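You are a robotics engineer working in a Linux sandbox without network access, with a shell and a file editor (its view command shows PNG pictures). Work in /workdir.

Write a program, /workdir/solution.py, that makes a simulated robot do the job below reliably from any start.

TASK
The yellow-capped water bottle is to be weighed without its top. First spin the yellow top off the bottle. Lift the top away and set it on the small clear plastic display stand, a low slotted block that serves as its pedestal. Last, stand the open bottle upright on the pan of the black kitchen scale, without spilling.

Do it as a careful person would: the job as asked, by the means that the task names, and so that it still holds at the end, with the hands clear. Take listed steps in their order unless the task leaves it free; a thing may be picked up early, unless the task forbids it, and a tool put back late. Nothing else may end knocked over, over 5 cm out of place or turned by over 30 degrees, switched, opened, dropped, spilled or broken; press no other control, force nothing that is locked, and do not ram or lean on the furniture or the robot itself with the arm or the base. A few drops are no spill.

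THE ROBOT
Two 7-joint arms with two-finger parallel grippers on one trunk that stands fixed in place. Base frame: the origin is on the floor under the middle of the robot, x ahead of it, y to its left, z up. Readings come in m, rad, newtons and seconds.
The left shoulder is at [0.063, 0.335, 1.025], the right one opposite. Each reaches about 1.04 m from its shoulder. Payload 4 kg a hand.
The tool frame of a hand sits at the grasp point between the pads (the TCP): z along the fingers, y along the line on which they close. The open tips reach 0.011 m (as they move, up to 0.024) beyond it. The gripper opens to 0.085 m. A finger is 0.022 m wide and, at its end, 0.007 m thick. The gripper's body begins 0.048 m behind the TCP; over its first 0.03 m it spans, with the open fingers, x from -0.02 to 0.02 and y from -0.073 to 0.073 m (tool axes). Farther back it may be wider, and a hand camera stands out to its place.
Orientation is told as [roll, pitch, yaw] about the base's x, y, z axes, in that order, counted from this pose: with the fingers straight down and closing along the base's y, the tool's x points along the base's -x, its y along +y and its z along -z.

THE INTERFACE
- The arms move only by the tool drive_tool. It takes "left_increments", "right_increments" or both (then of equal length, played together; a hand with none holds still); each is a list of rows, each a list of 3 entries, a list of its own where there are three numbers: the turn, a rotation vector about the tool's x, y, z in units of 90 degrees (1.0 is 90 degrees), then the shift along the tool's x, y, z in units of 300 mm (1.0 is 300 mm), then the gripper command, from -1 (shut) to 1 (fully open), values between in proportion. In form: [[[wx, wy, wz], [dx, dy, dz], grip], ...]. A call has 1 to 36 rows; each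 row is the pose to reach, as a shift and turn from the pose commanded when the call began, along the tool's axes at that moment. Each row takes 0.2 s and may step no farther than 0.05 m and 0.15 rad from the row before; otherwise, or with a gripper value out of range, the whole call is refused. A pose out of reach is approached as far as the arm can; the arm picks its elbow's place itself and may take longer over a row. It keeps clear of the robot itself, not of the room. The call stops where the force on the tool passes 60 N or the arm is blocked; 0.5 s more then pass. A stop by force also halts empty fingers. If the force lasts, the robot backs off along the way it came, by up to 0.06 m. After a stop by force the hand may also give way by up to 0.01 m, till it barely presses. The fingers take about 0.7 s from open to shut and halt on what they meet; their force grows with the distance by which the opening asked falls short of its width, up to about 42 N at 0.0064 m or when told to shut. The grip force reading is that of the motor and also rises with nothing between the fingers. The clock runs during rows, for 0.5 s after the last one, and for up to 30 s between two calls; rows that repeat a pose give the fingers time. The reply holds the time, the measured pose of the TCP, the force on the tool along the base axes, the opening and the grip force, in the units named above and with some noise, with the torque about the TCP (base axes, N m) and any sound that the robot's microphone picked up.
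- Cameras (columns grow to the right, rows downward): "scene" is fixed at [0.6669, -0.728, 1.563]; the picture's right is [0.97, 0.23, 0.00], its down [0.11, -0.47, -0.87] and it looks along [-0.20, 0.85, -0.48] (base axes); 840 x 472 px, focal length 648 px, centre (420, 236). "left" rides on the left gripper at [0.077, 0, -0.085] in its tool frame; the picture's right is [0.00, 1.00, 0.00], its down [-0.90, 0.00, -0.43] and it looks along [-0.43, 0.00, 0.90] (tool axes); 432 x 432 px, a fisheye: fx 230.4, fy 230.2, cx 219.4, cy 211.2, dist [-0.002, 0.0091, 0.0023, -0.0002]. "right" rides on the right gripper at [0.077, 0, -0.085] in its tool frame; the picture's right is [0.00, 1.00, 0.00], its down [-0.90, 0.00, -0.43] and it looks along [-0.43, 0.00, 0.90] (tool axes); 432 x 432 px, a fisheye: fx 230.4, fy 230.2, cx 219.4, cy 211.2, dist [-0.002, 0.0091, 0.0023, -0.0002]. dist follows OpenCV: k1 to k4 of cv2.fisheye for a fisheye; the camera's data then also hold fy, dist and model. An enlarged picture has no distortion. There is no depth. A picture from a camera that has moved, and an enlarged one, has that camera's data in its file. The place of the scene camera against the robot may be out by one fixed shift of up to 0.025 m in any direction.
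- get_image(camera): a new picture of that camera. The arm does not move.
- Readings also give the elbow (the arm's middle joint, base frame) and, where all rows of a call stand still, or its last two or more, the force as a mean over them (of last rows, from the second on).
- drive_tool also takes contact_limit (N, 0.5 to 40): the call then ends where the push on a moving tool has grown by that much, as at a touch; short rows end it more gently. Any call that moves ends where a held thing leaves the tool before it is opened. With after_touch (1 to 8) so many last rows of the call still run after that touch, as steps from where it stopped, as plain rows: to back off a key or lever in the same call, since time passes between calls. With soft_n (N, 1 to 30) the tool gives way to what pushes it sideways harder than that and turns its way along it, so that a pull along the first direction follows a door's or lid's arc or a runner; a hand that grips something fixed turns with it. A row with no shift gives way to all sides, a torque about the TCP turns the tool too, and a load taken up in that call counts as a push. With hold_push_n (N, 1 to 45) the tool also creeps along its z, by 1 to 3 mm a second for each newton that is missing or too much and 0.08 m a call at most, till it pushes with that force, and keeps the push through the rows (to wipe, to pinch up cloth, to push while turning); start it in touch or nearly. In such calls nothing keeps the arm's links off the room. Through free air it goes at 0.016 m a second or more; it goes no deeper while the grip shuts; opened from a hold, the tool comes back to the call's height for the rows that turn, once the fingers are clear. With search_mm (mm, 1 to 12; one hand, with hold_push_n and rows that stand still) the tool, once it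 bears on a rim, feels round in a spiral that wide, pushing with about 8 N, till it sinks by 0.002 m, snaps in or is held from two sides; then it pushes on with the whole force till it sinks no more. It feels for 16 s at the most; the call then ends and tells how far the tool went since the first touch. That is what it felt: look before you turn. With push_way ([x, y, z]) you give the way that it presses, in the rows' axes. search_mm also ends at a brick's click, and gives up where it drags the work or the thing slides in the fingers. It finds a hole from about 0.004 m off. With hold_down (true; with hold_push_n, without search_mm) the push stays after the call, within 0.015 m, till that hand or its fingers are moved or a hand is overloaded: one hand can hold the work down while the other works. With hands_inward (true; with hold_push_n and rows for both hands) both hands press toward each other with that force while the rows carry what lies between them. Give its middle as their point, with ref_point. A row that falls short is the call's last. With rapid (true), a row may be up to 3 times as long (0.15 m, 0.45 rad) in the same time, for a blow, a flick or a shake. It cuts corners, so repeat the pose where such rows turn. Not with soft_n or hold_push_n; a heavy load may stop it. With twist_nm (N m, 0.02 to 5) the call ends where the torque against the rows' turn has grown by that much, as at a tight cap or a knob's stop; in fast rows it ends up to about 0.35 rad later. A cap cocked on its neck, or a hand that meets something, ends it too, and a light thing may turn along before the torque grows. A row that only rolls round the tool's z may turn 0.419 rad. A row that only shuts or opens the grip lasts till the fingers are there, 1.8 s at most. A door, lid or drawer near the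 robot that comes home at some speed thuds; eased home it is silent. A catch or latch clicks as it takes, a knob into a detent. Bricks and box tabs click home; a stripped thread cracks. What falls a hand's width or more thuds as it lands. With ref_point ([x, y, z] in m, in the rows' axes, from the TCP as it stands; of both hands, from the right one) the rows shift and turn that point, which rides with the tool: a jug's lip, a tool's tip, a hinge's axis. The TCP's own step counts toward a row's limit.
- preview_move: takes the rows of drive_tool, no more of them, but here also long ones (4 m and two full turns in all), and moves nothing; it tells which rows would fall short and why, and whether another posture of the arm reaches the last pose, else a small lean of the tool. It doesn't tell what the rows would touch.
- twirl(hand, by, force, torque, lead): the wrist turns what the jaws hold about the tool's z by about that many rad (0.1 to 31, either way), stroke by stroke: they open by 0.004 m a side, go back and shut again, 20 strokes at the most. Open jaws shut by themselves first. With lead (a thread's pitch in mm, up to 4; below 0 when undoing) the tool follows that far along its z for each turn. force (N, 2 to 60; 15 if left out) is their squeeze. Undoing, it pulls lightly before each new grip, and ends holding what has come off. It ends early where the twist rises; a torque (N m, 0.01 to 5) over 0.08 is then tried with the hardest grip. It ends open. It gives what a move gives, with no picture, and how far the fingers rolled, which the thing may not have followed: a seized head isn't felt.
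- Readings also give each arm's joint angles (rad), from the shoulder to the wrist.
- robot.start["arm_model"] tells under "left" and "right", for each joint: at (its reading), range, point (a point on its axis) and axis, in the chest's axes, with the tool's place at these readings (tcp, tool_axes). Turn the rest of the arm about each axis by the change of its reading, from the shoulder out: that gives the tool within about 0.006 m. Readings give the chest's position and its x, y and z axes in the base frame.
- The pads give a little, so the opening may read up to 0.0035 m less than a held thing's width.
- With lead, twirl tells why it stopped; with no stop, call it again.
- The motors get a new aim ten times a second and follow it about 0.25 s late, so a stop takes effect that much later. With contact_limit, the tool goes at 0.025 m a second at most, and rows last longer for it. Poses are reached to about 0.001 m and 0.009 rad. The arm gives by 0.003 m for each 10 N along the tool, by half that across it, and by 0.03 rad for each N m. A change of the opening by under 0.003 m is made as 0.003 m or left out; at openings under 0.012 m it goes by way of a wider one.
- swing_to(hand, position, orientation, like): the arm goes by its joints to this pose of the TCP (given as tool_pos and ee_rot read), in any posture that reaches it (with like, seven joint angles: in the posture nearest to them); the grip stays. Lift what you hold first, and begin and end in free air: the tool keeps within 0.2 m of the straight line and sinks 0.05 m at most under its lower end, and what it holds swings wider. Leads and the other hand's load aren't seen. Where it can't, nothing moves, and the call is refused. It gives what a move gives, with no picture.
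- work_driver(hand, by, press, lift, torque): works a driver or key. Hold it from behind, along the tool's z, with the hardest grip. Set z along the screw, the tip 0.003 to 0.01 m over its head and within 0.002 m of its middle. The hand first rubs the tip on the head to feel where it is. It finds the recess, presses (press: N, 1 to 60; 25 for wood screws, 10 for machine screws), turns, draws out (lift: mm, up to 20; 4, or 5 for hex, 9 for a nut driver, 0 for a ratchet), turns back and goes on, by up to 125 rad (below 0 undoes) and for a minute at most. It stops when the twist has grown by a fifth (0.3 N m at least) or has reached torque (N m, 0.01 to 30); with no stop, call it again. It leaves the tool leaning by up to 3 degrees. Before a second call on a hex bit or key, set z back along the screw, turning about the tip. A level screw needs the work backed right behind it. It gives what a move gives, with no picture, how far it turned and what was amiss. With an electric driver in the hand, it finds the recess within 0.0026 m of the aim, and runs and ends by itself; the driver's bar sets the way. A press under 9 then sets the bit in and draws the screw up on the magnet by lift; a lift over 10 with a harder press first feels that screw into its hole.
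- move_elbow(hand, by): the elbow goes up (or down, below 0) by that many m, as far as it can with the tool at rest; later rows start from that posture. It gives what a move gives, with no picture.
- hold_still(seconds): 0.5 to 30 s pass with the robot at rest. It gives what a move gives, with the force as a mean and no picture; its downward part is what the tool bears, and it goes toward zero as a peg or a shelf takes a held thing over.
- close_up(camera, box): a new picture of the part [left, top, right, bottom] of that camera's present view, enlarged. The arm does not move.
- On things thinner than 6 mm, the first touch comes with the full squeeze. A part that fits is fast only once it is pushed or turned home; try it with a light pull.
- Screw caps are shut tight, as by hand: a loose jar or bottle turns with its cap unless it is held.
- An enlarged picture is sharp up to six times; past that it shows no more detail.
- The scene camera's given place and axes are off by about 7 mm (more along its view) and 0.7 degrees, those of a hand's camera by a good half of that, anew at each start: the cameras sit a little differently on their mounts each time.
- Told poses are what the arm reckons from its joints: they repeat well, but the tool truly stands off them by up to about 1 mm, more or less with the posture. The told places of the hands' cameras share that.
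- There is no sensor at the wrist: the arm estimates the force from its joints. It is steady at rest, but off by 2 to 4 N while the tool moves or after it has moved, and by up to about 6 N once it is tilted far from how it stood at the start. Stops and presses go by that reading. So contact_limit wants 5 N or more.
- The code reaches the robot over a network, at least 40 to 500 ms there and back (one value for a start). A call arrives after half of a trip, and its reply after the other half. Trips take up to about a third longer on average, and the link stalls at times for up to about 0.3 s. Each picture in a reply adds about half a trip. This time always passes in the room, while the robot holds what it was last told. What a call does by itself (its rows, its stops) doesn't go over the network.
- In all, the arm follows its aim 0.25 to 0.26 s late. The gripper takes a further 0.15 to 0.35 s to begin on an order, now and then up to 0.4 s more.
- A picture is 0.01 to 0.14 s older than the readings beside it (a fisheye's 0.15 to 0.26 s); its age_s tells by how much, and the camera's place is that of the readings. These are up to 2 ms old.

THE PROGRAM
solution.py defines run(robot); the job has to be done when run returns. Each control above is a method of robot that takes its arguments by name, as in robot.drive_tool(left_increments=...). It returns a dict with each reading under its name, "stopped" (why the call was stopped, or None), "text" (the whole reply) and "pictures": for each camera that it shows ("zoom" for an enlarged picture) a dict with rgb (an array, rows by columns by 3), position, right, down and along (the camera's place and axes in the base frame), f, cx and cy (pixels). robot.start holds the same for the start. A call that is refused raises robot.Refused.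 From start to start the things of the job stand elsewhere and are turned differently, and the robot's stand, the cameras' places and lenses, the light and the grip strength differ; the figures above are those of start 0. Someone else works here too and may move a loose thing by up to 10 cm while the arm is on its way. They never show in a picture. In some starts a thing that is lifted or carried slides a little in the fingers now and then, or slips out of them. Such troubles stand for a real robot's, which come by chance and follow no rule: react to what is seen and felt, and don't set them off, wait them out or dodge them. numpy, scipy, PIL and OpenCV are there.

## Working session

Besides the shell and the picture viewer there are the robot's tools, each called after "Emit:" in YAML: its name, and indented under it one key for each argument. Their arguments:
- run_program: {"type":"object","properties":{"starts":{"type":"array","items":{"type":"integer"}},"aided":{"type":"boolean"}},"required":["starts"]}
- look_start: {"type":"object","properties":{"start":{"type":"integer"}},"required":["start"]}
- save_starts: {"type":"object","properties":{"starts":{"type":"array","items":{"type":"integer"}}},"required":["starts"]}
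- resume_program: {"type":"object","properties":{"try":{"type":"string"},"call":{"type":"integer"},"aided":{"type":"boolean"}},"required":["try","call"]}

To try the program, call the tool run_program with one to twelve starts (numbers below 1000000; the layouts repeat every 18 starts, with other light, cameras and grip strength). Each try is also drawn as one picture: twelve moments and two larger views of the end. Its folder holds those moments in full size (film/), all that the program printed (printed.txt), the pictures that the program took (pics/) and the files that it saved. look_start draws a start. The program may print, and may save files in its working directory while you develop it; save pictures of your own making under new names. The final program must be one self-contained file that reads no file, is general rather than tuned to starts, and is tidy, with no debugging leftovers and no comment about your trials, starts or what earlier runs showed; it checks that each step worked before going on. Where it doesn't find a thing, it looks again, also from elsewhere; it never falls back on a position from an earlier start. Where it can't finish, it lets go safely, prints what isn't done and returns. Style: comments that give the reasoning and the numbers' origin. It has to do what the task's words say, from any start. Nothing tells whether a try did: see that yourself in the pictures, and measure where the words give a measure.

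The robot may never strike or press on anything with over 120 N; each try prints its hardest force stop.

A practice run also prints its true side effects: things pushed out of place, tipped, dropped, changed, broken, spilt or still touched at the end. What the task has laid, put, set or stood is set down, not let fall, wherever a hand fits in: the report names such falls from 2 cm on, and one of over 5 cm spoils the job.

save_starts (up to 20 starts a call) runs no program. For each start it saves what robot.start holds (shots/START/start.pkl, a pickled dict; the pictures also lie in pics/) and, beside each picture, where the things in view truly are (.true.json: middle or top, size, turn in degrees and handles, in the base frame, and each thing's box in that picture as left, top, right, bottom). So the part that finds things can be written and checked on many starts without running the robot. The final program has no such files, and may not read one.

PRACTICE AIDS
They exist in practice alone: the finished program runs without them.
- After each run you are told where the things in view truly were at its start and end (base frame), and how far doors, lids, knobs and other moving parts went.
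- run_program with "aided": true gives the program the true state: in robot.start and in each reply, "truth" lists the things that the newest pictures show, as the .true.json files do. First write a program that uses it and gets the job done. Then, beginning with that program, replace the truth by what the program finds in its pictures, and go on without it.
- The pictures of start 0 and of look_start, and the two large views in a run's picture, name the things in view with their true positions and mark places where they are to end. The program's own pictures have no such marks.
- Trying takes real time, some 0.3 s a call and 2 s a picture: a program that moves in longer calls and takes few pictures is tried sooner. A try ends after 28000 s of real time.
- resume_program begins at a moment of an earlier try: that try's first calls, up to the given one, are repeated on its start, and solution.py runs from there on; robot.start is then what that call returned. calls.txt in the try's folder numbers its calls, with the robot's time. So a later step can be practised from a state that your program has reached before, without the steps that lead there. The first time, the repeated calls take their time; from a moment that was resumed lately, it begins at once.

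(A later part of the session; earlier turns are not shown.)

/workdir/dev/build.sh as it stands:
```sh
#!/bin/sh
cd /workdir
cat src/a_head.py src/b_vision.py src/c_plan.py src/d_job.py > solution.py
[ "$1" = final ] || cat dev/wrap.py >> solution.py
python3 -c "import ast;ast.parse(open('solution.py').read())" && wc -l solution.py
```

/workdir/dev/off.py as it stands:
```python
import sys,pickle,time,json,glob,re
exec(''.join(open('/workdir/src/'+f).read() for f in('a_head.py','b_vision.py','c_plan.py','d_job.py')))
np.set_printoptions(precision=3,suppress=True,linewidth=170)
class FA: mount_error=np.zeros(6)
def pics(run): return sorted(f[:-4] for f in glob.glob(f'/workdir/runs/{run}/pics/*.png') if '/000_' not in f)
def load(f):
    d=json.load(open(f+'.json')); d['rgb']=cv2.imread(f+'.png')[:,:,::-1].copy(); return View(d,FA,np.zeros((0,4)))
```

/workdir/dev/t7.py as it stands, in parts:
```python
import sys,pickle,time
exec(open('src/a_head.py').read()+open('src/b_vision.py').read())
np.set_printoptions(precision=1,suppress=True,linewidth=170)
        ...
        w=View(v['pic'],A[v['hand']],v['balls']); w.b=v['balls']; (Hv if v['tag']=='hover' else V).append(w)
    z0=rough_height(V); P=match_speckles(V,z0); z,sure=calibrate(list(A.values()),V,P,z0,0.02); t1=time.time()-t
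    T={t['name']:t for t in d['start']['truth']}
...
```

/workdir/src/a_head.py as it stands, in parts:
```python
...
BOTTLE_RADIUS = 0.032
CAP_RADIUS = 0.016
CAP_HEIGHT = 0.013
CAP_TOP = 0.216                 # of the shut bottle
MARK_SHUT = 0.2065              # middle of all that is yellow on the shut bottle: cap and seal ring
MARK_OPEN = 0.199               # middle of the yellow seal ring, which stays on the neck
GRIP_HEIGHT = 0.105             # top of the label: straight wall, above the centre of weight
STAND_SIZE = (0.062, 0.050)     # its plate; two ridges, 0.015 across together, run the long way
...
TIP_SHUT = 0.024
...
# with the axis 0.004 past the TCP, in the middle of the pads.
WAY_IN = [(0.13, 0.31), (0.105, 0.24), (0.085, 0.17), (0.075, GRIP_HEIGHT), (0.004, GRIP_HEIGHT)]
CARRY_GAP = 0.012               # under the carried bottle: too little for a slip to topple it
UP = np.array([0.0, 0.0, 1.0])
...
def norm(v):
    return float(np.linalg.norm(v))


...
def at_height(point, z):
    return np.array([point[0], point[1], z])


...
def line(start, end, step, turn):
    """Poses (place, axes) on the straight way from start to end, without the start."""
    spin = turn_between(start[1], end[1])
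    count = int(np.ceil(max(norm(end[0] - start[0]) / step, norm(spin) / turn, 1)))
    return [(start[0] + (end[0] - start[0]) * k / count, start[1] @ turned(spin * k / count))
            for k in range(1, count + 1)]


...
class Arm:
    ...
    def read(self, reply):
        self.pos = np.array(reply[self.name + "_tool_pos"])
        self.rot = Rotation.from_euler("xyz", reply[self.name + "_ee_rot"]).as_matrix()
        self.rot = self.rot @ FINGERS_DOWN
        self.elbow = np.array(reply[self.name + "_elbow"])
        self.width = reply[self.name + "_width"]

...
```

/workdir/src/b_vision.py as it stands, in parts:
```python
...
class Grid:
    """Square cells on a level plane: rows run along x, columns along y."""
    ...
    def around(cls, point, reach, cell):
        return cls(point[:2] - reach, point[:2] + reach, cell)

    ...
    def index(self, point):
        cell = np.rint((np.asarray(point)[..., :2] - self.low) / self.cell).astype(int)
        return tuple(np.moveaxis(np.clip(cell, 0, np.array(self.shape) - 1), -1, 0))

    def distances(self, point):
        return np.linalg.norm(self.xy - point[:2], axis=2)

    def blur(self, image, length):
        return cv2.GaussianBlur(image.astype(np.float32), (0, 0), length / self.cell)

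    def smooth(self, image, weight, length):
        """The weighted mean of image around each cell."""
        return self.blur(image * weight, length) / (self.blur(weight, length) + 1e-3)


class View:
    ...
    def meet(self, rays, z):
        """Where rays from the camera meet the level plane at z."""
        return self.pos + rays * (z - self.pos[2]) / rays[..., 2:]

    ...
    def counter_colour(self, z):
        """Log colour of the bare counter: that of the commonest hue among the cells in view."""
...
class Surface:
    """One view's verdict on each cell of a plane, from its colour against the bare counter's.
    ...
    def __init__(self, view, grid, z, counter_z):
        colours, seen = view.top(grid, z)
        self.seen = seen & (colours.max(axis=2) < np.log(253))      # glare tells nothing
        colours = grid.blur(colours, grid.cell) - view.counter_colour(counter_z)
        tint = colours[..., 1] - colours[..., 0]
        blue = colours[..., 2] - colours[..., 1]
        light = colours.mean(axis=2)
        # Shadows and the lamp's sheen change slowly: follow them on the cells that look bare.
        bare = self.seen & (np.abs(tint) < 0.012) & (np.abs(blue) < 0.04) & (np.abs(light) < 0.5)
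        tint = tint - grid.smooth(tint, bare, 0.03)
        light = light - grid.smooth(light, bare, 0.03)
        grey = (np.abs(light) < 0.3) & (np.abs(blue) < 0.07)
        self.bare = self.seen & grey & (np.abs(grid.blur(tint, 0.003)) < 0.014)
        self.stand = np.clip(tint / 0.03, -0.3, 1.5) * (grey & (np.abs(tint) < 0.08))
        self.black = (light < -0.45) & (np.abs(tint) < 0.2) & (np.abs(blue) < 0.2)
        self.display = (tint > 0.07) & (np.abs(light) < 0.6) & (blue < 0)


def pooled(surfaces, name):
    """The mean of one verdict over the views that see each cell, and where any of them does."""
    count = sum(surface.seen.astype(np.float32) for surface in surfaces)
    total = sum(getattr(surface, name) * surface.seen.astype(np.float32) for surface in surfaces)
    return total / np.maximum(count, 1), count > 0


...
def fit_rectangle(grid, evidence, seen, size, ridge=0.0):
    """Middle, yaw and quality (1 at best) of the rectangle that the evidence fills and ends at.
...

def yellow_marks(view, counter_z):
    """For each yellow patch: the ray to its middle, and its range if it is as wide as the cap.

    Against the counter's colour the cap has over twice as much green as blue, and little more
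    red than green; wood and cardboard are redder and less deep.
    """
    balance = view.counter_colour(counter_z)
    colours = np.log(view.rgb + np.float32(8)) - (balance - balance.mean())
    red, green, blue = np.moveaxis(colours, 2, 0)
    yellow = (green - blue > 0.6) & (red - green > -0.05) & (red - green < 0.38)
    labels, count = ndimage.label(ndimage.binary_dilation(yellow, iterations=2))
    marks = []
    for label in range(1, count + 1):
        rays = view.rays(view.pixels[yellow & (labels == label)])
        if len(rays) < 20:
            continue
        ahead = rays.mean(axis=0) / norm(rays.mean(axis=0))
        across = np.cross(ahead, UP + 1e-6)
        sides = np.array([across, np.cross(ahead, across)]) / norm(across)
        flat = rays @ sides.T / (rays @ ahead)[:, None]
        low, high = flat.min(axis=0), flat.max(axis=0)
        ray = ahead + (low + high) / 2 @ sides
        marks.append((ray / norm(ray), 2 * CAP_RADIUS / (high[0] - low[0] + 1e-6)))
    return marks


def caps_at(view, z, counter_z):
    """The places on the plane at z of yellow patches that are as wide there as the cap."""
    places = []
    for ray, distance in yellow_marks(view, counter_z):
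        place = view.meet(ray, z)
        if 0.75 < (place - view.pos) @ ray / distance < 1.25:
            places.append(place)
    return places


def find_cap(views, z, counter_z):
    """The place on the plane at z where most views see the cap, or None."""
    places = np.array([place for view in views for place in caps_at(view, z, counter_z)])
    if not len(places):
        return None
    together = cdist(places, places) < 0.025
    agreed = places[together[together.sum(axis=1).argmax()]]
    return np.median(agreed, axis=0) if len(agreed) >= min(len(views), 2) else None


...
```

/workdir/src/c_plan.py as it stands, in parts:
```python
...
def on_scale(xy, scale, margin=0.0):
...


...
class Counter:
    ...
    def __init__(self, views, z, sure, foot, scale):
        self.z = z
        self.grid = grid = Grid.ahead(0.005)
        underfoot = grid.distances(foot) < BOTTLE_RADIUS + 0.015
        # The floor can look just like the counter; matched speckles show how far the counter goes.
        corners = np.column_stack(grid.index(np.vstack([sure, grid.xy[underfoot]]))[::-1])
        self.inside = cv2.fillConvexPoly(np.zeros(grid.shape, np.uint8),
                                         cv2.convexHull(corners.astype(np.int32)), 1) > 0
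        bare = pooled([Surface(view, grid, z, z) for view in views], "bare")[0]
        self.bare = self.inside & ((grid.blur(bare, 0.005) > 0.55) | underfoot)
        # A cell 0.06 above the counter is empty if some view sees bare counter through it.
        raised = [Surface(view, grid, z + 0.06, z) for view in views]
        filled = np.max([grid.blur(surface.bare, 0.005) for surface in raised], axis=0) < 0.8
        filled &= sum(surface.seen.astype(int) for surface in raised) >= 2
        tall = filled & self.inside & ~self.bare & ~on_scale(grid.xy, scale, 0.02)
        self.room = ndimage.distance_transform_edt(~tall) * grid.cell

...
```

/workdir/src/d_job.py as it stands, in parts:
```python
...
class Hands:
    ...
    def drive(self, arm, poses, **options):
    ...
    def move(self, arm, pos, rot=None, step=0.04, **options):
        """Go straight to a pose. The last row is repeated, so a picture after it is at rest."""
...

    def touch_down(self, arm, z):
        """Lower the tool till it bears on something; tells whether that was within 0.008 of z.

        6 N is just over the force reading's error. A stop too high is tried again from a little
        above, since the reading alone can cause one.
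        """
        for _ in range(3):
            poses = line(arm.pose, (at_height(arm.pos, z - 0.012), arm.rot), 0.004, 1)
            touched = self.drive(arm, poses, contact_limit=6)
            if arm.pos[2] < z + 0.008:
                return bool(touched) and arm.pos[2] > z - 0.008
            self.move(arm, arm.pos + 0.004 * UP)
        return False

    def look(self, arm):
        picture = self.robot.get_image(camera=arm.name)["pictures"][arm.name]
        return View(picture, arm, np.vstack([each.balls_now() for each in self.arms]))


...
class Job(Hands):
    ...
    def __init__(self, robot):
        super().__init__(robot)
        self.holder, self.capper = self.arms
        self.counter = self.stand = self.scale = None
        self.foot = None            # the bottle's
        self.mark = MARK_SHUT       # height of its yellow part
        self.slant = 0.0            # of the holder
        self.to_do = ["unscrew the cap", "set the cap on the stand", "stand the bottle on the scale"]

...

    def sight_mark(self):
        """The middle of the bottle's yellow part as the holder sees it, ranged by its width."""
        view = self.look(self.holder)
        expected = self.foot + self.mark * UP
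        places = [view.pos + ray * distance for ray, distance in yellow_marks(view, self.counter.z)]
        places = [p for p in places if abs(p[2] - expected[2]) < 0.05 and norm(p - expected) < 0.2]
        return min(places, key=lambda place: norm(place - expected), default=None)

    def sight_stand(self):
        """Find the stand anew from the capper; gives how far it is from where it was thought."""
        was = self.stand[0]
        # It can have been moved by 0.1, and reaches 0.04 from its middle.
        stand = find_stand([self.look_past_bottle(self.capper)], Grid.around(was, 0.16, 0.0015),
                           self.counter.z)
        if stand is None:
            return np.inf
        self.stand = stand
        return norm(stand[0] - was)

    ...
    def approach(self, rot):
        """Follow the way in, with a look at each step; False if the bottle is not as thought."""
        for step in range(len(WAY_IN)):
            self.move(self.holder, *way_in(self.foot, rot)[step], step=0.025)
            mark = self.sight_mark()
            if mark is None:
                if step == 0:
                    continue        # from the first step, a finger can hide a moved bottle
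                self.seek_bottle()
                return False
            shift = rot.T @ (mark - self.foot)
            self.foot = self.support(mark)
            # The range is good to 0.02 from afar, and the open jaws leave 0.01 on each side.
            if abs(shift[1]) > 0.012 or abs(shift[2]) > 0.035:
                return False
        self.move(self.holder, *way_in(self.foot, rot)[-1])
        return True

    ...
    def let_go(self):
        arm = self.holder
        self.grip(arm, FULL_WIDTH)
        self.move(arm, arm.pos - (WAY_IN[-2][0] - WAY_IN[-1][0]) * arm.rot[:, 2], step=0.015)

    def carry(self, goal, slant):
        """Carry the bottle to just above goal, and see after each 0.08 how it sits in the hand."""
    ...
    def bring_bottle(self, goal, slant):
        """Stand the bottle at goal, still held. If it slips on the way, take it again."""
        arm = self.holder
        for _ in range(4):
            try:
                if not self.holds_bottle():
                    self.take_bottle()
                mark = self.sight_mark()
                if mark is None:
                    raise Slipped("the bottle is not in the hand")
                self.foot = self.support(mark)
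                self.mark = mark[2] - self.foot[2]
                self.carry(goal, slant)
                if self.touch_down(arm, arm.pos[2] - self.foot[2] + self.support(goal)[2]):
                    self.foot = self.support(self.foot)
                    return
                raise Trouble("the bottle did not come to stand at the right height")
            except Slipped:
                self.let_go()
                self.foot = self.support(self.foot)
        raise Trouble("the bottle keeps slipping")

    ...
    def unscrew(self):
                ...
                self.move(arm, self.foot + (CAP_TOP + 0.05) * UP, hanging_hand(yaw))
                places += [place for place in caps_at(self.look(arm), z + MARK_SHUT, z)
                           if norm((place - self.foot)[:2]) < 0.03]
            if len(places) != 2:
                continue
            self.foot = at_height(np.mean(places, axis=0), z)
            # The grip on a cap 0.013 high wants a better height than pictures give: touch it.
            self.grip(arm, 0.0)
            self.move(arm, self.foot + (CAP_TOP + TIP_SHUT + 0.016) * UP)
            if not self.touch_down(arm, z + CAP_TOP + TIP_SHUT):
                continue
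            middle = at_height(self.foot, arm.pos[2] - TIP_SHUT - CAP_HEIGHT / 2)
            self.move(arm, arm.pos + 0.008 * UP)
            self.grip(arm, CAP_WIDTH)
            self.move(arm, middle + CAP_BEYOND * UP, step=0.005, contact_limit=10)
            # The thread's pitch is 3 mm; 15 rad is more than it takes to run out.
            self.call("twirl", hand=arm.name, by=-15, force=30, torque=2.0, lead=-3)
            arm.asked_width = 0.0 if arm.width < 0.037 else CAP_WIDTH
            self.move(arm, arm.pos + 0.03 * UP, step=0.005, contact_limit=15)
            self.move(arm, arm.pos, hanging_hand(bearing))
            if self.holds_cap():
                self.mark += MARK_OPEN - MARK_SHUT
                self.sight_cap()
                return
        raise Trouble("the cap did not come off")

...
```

View /workdir/dev/v.png

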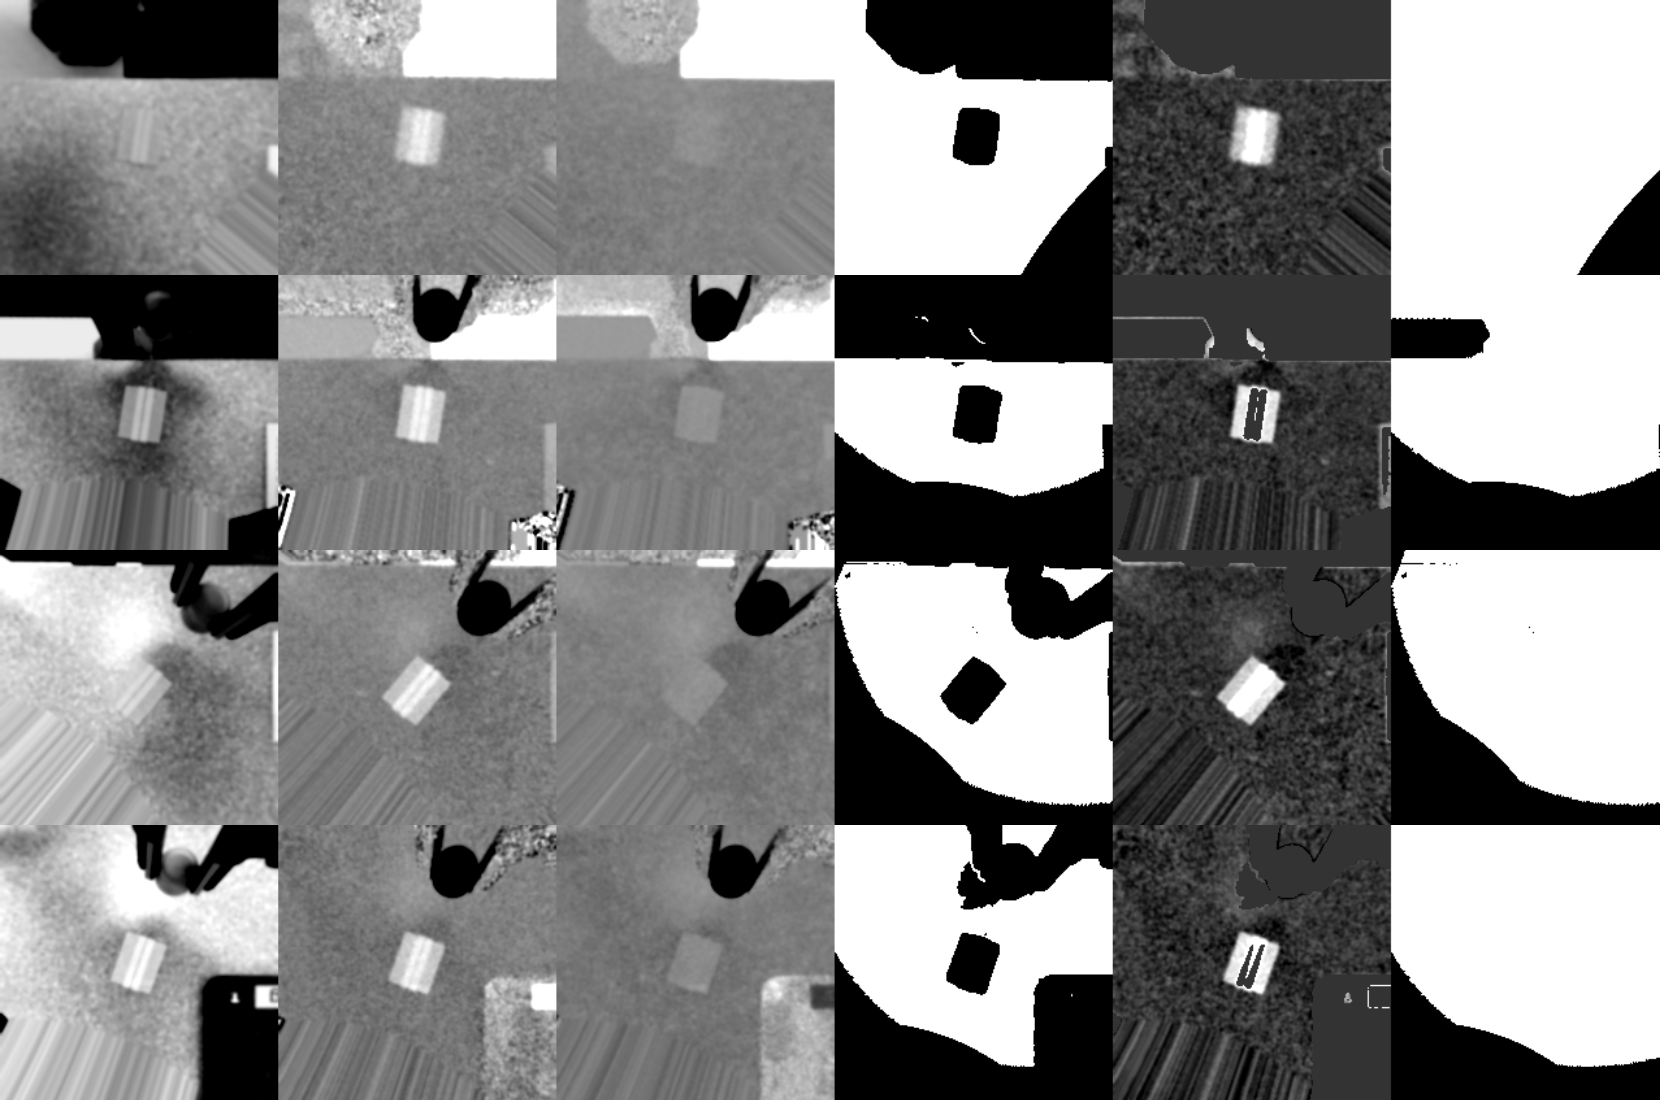

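```bash
cd /workdir; python3 - <<'E'
p='src/b_vision.py'; s=open(p).read()
old=s[s.index("        tint = tint - grid.smooth(tint, bare, 0.03)"):s.index("        self.black =")]
new='''        tint = tint - grid.smooth(tint, bare, 0.03)
        shade = grid.smooth(light, bare, 0.03)
        light = light - shade
        grey = (light > -0.3) & (np.abs(blue) < 0.07)
        self.bare = self.seen & grey & (light < 0.3) & (np.abs(grid.blur(tint, 0.003)) < 0.014)
        # The stand stays bright in a hand's shadow, but less so than paper, which has its tint.
        paper = light + np.minimum(shade, 0) > 0.42
        self.stand = np.clip(tint / 0.03, -0.3, 1.5) * (grey & ~paper & (np.abs(tint) < 0.08))
'''
s=s.replace(old,new)
old=s[s.index("def yellow_marks"):s.index("def find_cap")]
new='''def yellow_marks(view, counter_z):
    """For each yellow patch: the ray to its middle, and its level width for a range of 1.

    Against the counter's colour the cap has over twice as much green as blue, and little more
    red than green; wood and cardboard are redder and less deep.
    """
    balance = view.counter_colour(counter_z)
    red, green, blue = np.moveaxis((view.rgb + 8.0) / np.exp(balance - balance.mean()), 2, 0)
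    yellow = (green > 1.8 * blue) & (red > 0.95 * green) & (red < 1.46 * green)
    labels, count = ndimage.label(ndimage.binary_dilation(
        ndimage.binary_opening(yellow, np.ones((3, 3))), iterations=3))
    marks = []
    for label in range(1, count + 1):
        patch = labels == label
        # Blur mixes colours in proportion, so the true edge is where the yellow has halved.
        patch &= green - blue > np.percentile((green - blue)[patch & yellow], 30) / 2
        rays = view.rays(view.pixels[patch])
        if len(rays) < 20:
            continue
        ahead = rays.mean(axis=0) / norm(rays.mean(axis=0))
        across = np.cross(ahead, UP + 1e-6)
        sides = np.array([across, np.cross(ahead, across)]) / norm(across)
        flat = rays @ sides.T / (rays @ ahead)[:, None]
        low, high = flat.min(axis=0), flat.max(axis=0)
        ray = ahead + (low + high) / 2 @ sides
        marks.append((ray / norm(ray), 2 * np.sin(np.arctan((high[0] - low[0]) / 2))))
    return marks


def caps_at(view, z, counter_z):
    """The places on the plane at z of yellow patches that are as wide there as the cap."""
    places = [(view.meet(ray, z), ray, width) for ray, width in yellow_marks(view, counter_z)]
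    return [place for place, ray, width in places
            if 0.75 < (place - view.pos) @ ray * width / CAP_DIAMETER < 1.25]


'''
s=s.replace(old,new)
open(p,'w').write(s)
p='src/a_head.py'; s=open(p).read()
s=s.replace('CAP_RADIUS = 0.016\n','CAP_DIAMETER = 0.032\nRING_DIAMETER = 0.030           # the yellow seal ring, which stays on the neck\n').replace('# middle of the yellow seal ring, which stays on the neck','# middle of the ring')
open(p,'w').write(s)
E
cat > dev/t12.py <<'E'
exec(open('dev/off.py').read())
def truths(run):
    T={};out={}
    for l in open(f'runs/{run}/log.txt'):
        for k,a,b,c in re.findall(r'([BCSP]) (-?[\d.]+) (-?[\d.]+) (-?[\d.]+)',l): T[k]=np.array([a,b,c],float)
        m=re.search(r'pic(\d+) ',l)
        if m: last=int(m[1]); out[last]=[dict(T),'']
        if l.startswith('< sight'): out[last][1]=l.split()[1]
    return out
if __name__=='__main__':
  for run in sys.argv[1:]:
    P=pics(run); o=[];st=[]
    for k,(T,kind) in truths(run).items():
        v=load(P[k-1])
        if kind=='sight_mark':
            shut=norm((T['C']-T['B'])[:2])<.01; c=T['B']+[0,0,-.1065+(MARK_SHUT if shut else MARK_OPEN)]; d=c-v.pos
            ms=yellow_marks(v,.91)
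            if ms: r,w=max(ms,key=lambda m:m[0]@d); o.append('%s%.3f:%.1f/%.1f'%('s' if shut else 'o',norm(d),w*norm(d)*1000,(v.pos+r*norm(d)-c)[2]*1000))
        if kind=='sight_stand':
            g=Grid.around(T['S'],.16,.0015); S=Surface(v,g,.913,.91); m,y,q=fit_rectangle(g,S.stand,S.seen,STAND_SIZE,.3); st.append(((m-T['S'][:2])*1000).round(1).tolist()+[round(q,2),round(fit_rectangle(g,S.stand*(g.distances(T['S'])>.045),S.seen,STAND_SIZE,.3)[2],2)])
    print(run,*o); print(*[np.array(s) for s in st])
E
python3 dev/t12.py 006_start0 006_start3 006_start5
sed -i 's/z,sure=calibrate(list(A.values()),V,P,z0,0.02)/z,sure=calibrate(list(A.values()),V,P,z0)/' dev/t7.py; timeout 500 python3 dev/t7.py
```

```text
006_start0 s0.282:31.6/0.8 s0.203:30.9/0.5 s0.165:31.3/2.5 s0.150:31.1/7.0 s0.080:32.7/7.6 s0.089:32.1/8.6 s0.090:31.8/8.3 s0.090:32.0/8.1 o0.088:29.8/7.3 o0.088:29.7/7.8 o0.089:30.0/8.1 o0.088:29.8/8.2 o0.089:29.9/7.4 o0.089:30.0/8.0 o0.089:29.9/7.2 o0.089:29.9/7.5 o0.089:30.0/7.7 o0.089:30.0/7.6 o0.089:30.1/8.0 o0.088:29.8/7.7 o0.221:24.9/-4.9
[ 3.2  -1.4   1.17 -0.  ] [ 1.6  -0.8   1.32  0.01]
006_start3 s0.282:30.3/0.6 s0.204:30.9/0.4 s0.155:33.4/0.8 s0.173:29.8/3.0 s0.071:30.8/2.3 s0.092:30.2/3.2 s0.092:30.2/4.0 o0.091:28.2/2.5 o0.090:28.1/2.9 o0.090:28.2/3.0 o0.090:28.2/2.9 o0.090:27.9/3.3
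[-3.1   3.2   1.    0.01] [-0.2   4.    1.44  0.01] [-2.6   3.2   1.01  0.01] [-0.1   4.2   1.43  0.01] [-3.2   3.5   1.05  0.01] [-0.2   4.4   1.44  0.01] [-3.2   3.4   1.04  0.01] [-0.1   4.5   1.46  0.01] [-3.4   3.    1.01  0.01] [-0.3   4.    1.44  0.01]
006_start5 s0.285:30.6/-1.4 s0.208:31.5/-1.2 s0.166:31.0/1.0 s0.149:31.7/5.9 s0.084:33.4/8.4 s0.097:32.1/6.7 s0.096:31.8/6.7 s0.097:32.2/6.8 s0.096:32.0/7.5 s0.097:32.3/7.1 o0.096:30.5/6.2 o0.095:29.8/6.3 o0.096:30.4/6.9 o0.095:30.2/6.5 o0.097:30.6/6.3 o0.095:30.2/6.7 o0.095:30.1/5.9 o0.095:30.2/6.3 o0.096:30.3/6.4 o0.095:30.3/6.6 o0.220:24.7/-6.3
[-2.2  -4.2   1.09  0.01] [-1.3  -0.6   1.47  0.01]
0 z 0.92 0.9099 3176 xmin 0.391 caps [1.1 0.5] [-1.   0.7] [-0.3  0.1] [2.2 6.1] [ 0.  -0.2] | stand [0.4 1.2] 0 pan [-2.4 -0.6] hover [-0.8  0.3] 0 1.17 0.79 1.31 2.4 5.6
5 z 0.91 0.9077 3693 xmin 0.407 caps [ 1.  -2.9] [ 0.7 -1.1] | stand [2.8 0.2] 0 pan [-0.2 -0.5] 1.05 0.8 2.5 5.2
7 z 0.90 0.9029 3256 xmin 0.425 caps [ 4.1 -2.1] [-7.3 -5.7] [ 0.7 -1.3] [ 1.4 -1.3] | stand [1.5 0.1] 1 pan [-2.2 -2.1] hover [-1.5  1.8] 0 1.03 0.77 1.26 2.3 5.5
10 z 0.92 0.9068 2912 xmin 0.395 caps [-14.   -7.2] [ 1.2 -5.2] [ 1.8 -3.2] | stand [ 1.8 -0.2] 0 pan [ 0.6 -1. ] hover [0.1 1.5] 1 1.06 0.8 1.18 2.3 5.6
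13 z 0.91 0.9118 3002 xmin 0.409 caps [1.7 1. ] [ 0.2 -1.5] [-0.2 -0.9] [0.3 0.4] [-0.5 -0.9] | stand [ 1.2 -0.2] 1 pan [-3.1 -1.4] 1.09 0.8 2.2 5.0
15 z 0.92 0.9104 2923 xmin 0.423 caps [-0.1 -1.9] [-0.7 -2.1] | stand [ 1.3 -0.2] 0 pan [-1.  -1.5] 1.09 0.81 2.2 4.9
16 z 0.91 0.9112 2656 xmin 0.400 caps [-0.5  0.1] [-2.  0.] [-1.2 -1.6] [-1.3 -0.5] [-1.6 -1. ] | stand [-0.8 -1.4] -1 pan [-1.5 -3.6] 1.14 0.8 2.1 4.8
17 z 0.91 0.9104 2277 xmin 0.427 caps [ 2.1 -0.9] [0.8 0. ] [-0.6 -2.2] [-0.7 -1.7] [-0.4 -0.4] [ 8.1 -1.6] | stand [ 0.6 -1.2] 1 pan [-1.5 -2. ] hover [-0.3 -1.3] 0 1.03 0.82 1.13 2.0 5.2
```

```bash
cd /workdir; python3 - <<'E'
p='src/b_vision.py'; s=open(p).read()
s=s.replace('''        blue = colours[..., 2] - colours[..., 1]
''','''        self.blue = blue = colours[..., 2] - colours[..., 1]
''')
open(p,'w').write(s)
p='src/c_plan.py'; s=open(p).read()
old=s[s.index("        # A cell 0.06 above the counter"):s.index("        self.room =")]
new='''        # A cell 0.06 up is empty if a view sees bare counter through it, or two see other hues.
        raised = [Surface(view, grid, z + 0.06, z) for view in views]
        hue = pooled(raised, "blue")[0]
        tall = self.inside & ~self.bare & ~on_scale(grid.xy, scale, 0.02)
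        tall &= sum(surface.seen.astype(int) for surface in raised) >= 2
        for surface in raised:
            tall &= grid.blur(surface.bare, 0.005) < 0.8
            tall &= ~surface.seen | (np.abs(surface.blue - hue) < 0.25)
'''
s=s.replace(old,new)
open(p,'w').write(s)
p='src/d_job.py'; s=open(p).read()
old=s[s.index("    def sight_mark"):s.index("    def sight_stand")]
new='''    def sight_mark(self):
        """The middle of the bottle's yellow part as the holder sees it, or None.

        Seen from well above, its known height gives the range; from the side, its width does.
        """
        view = self.look(self.holder)
        expected = self.foot + self.mark * UP
        diameter = RING_DIAMETER if self.opened else CAP_DIAMETER
        places = []
        for ray, width in yellow_marks(view, self.counter.z):
            place = view.pos + ray * diameter / width
            if abs(place[2] - expected[2]) < 0.06 and norm(place - expected) < 0.2:
                places.append(view.meet(ray, expected[2]) if ray[2] < -0.35 else place)
        return min(places, key=lambda place: norm(place - expected), default=None)

'''
s=s.replace(old,new)
s=s.replace('''        self.slant = 0.0            # of the holder
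''','''        self.opened = False
        self.slant = 0.0            # of the holder
''')
s=s.replace('''                self.mark += MARK_OPEN - MARK_SHUT
''','''                self.opened, self.mark = True, MARK_OPEN
''')
old=s[s.index("    def touch_down"):s.index("    def look(")]
new='''    def touch_down(self, arm, z, within=0.007):
        """Lower the tool till it bears on something; tells whether that was near the height z.

        6 N is just over the force reading's error. A stop too high is tried again from a little
        above, since the reading alone can cause one.
        """
        for _ in range(3):
            poses = line(arm.pose, (at_height(arm.pos, z - within - 0.005), arm.rot), 0.004, 1)
            touched = self.drive(arm, poses, contact_limit=6)
            if arm.pos[2] < z + within:
                return bool(touched) and arm.pos[2] > z - within
            self.move(arm, arm.pos + 0.004 * UP)
        return False

'''
s=s.replace(old,new)
s=s.replace('''            self.move(arm, self.foot + (CAP_TOP + TIP_SHUT + 0.016) * UP)
            if not self.touch_down(arm, z + CAP_TOP + TIP_SHUT):
                continue
            middle = at_height(self.foot, arm.pos[2] - TIP_SHUT - CAP_HEIGHT / 2)
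''','''            self.move(arm, self.foot + (CAP_TOP + 0.045) * UP)
            if not self.touch_down(arm, z + CAP_TOP + TIP_SHUT, within=0.014):
                continue
            self.counter.z = self.foot[2] = z = arm.pos[2] - TIP_SHUT - CAP_TOP
            middle = self.foot + (CAP_TOP - CAP_HEIGHT / 2) * UP
''')
s=s.replace('''                self.carry(goal, slant)
                if self.touch_down''','''                if norm((goal - self.foot)[:2]) < 0.01 and abs(slant - self.slant) < 0.05:
                    return
                self.carry(goal, slant)
                if self.touch_down''')
open(p,'w').write(s)
p='src/a_head.py'; s=open(p).read()
s=s.replace("WAY_IN = [(0.13, 0.31), (0.105, 0.24), (0.085, 0.17), (0.075, GRIP_HEIGHT), (0.004, GRIP_HEIGHT)]","WAY_IN = [(0.13, 0.31), (0.105, 0.24), (0.085, 0.17), (0.075, GRIP_HEIGHT), (0.025, GRIP_HEIGHT),\n          (0.004, GRIP_HEIGHT)]")
open(p,'w').write(s)
p='src/d_job.py'; s=open(p).read()
s=s.replace("for step in range(len(WAY_IN)):","for step in range(len(WAY_IN) - 1):")
s=s.replace("arm.pos - (WAY_IN[-2][0] - WAY_IN[-1][0]) * arm.rot[:, 2]","arm.pos - 0.07 * arm.rot[:, 2]")
open(p,'w').write(s)
E
timeout 500 python3 dev/t9.py; dev/build.sh; nproc
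```

```text
0 right [ 0.423 -0.115  0.91 ] [ 0.435 -0.01   0.91 ] slant 0.70 lean 0.00 gap 0.100 holds [0.186 0.725] [ 0.013 -0.15 ] maxz 0.012 0.030 1.4s
5 left [ 0.755 -0.131  0.908] [ 0.51  -0.205  0.908] slant -0.00 lean 0.14 gap 0.046 holds [0.002 0.15 ] [0.002 0.15 ] maxz 0.012 0.030 1.5s
7 left [ 0.708 -0.133  0.903] [ 0.495 -0.385  0.903] slant -0.00 lean 0.00 gap 0.046 holds [0.002 0.15 ] [ 0.013 -0.15 ] maxz 0.012 0.037 2.4s
10 left [ 0.712 -0.175  0.907] [0.45  0.02  0.907] slant 0.68 lean 0.00 gap 0.009 holds [0.002 0.15 ] [0.002 0.15 ] maxz 0.012 0.030 2.9s
13 left [ 0.575 -0.104  0.912] [ 0.48  -0.22   0.912] slant -0.00 lean 0.00 gap 0.041 holds [ 0.131 -0.15 ] [ 0.013 -0.15 ] maxz 0.012 0.030 1.9s
15 left [ 0.825 -0.121  0.91 ] [ 0.495 -0.25   0.91 ] slant 0.15 lean 0.00 gap 0.047 holds [0.002 0.15 ] [ 0.005 -0.   ] maxz 0.012 0.030 1.7s
16 left [ 0.498 -0.145  0.911] [ 0.465 -0.19   0.911] slant 0.15 lean 0.00 gap 0.043 holds [0.002 0.15 ] [ 0.005 -0.   ] maxz 0.012 0.030 1.4s
17 right [ 0.478 -0.09   0.91 ] [0.48 0.02 0.91] slant 0.51 lean 0.00 gap 0.106 holds [0.051 0.729] [0.002 0.15 ] maxz 0.012 0.030 1.0s
1239 solution.py
2
```

View /workdir/dev/v.png

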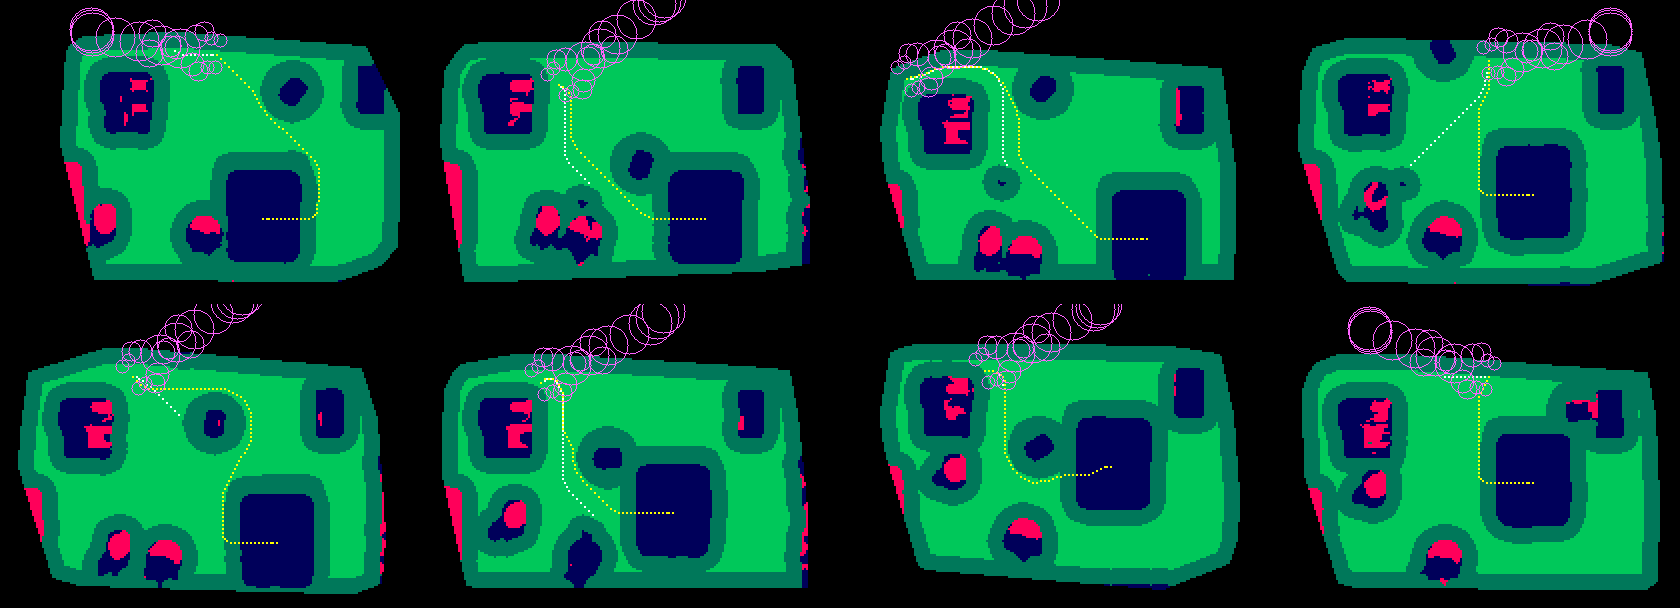

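```bash
cd /workdir; python3 - <<'E'
p='src/b_vision.py'; s=open(p).read()
s=s.replace("self.blue = blue = ","blue = ")
open(p,'w').write(s)
p='src/c_plan.py'; s=open(p).read()
old=s[s.index("        # A cell 0.06 up is empty"):s.index("        self.room =")]
new='''        # A cell 0.06 above the counter is empty if some view sees bare counter through it.
        raised = [Surface(view, grid, z + 0.06, z) for view in views]
        tall = self.inside & ~self.bare & ~on_scale(grid.xy, scale, 0.02)
        tall &= sum(surface.seen.astype(int) for surface in raised) >= 2
        tall &= np.max([grid.blur(surface.bare, 0.005) for surface in raised], axis=0) < 0.8
'''
s=s.replace(old,new)
open(p,'w').write(s)
E
dev/build.sh
```

```text
1236 solution.py
```

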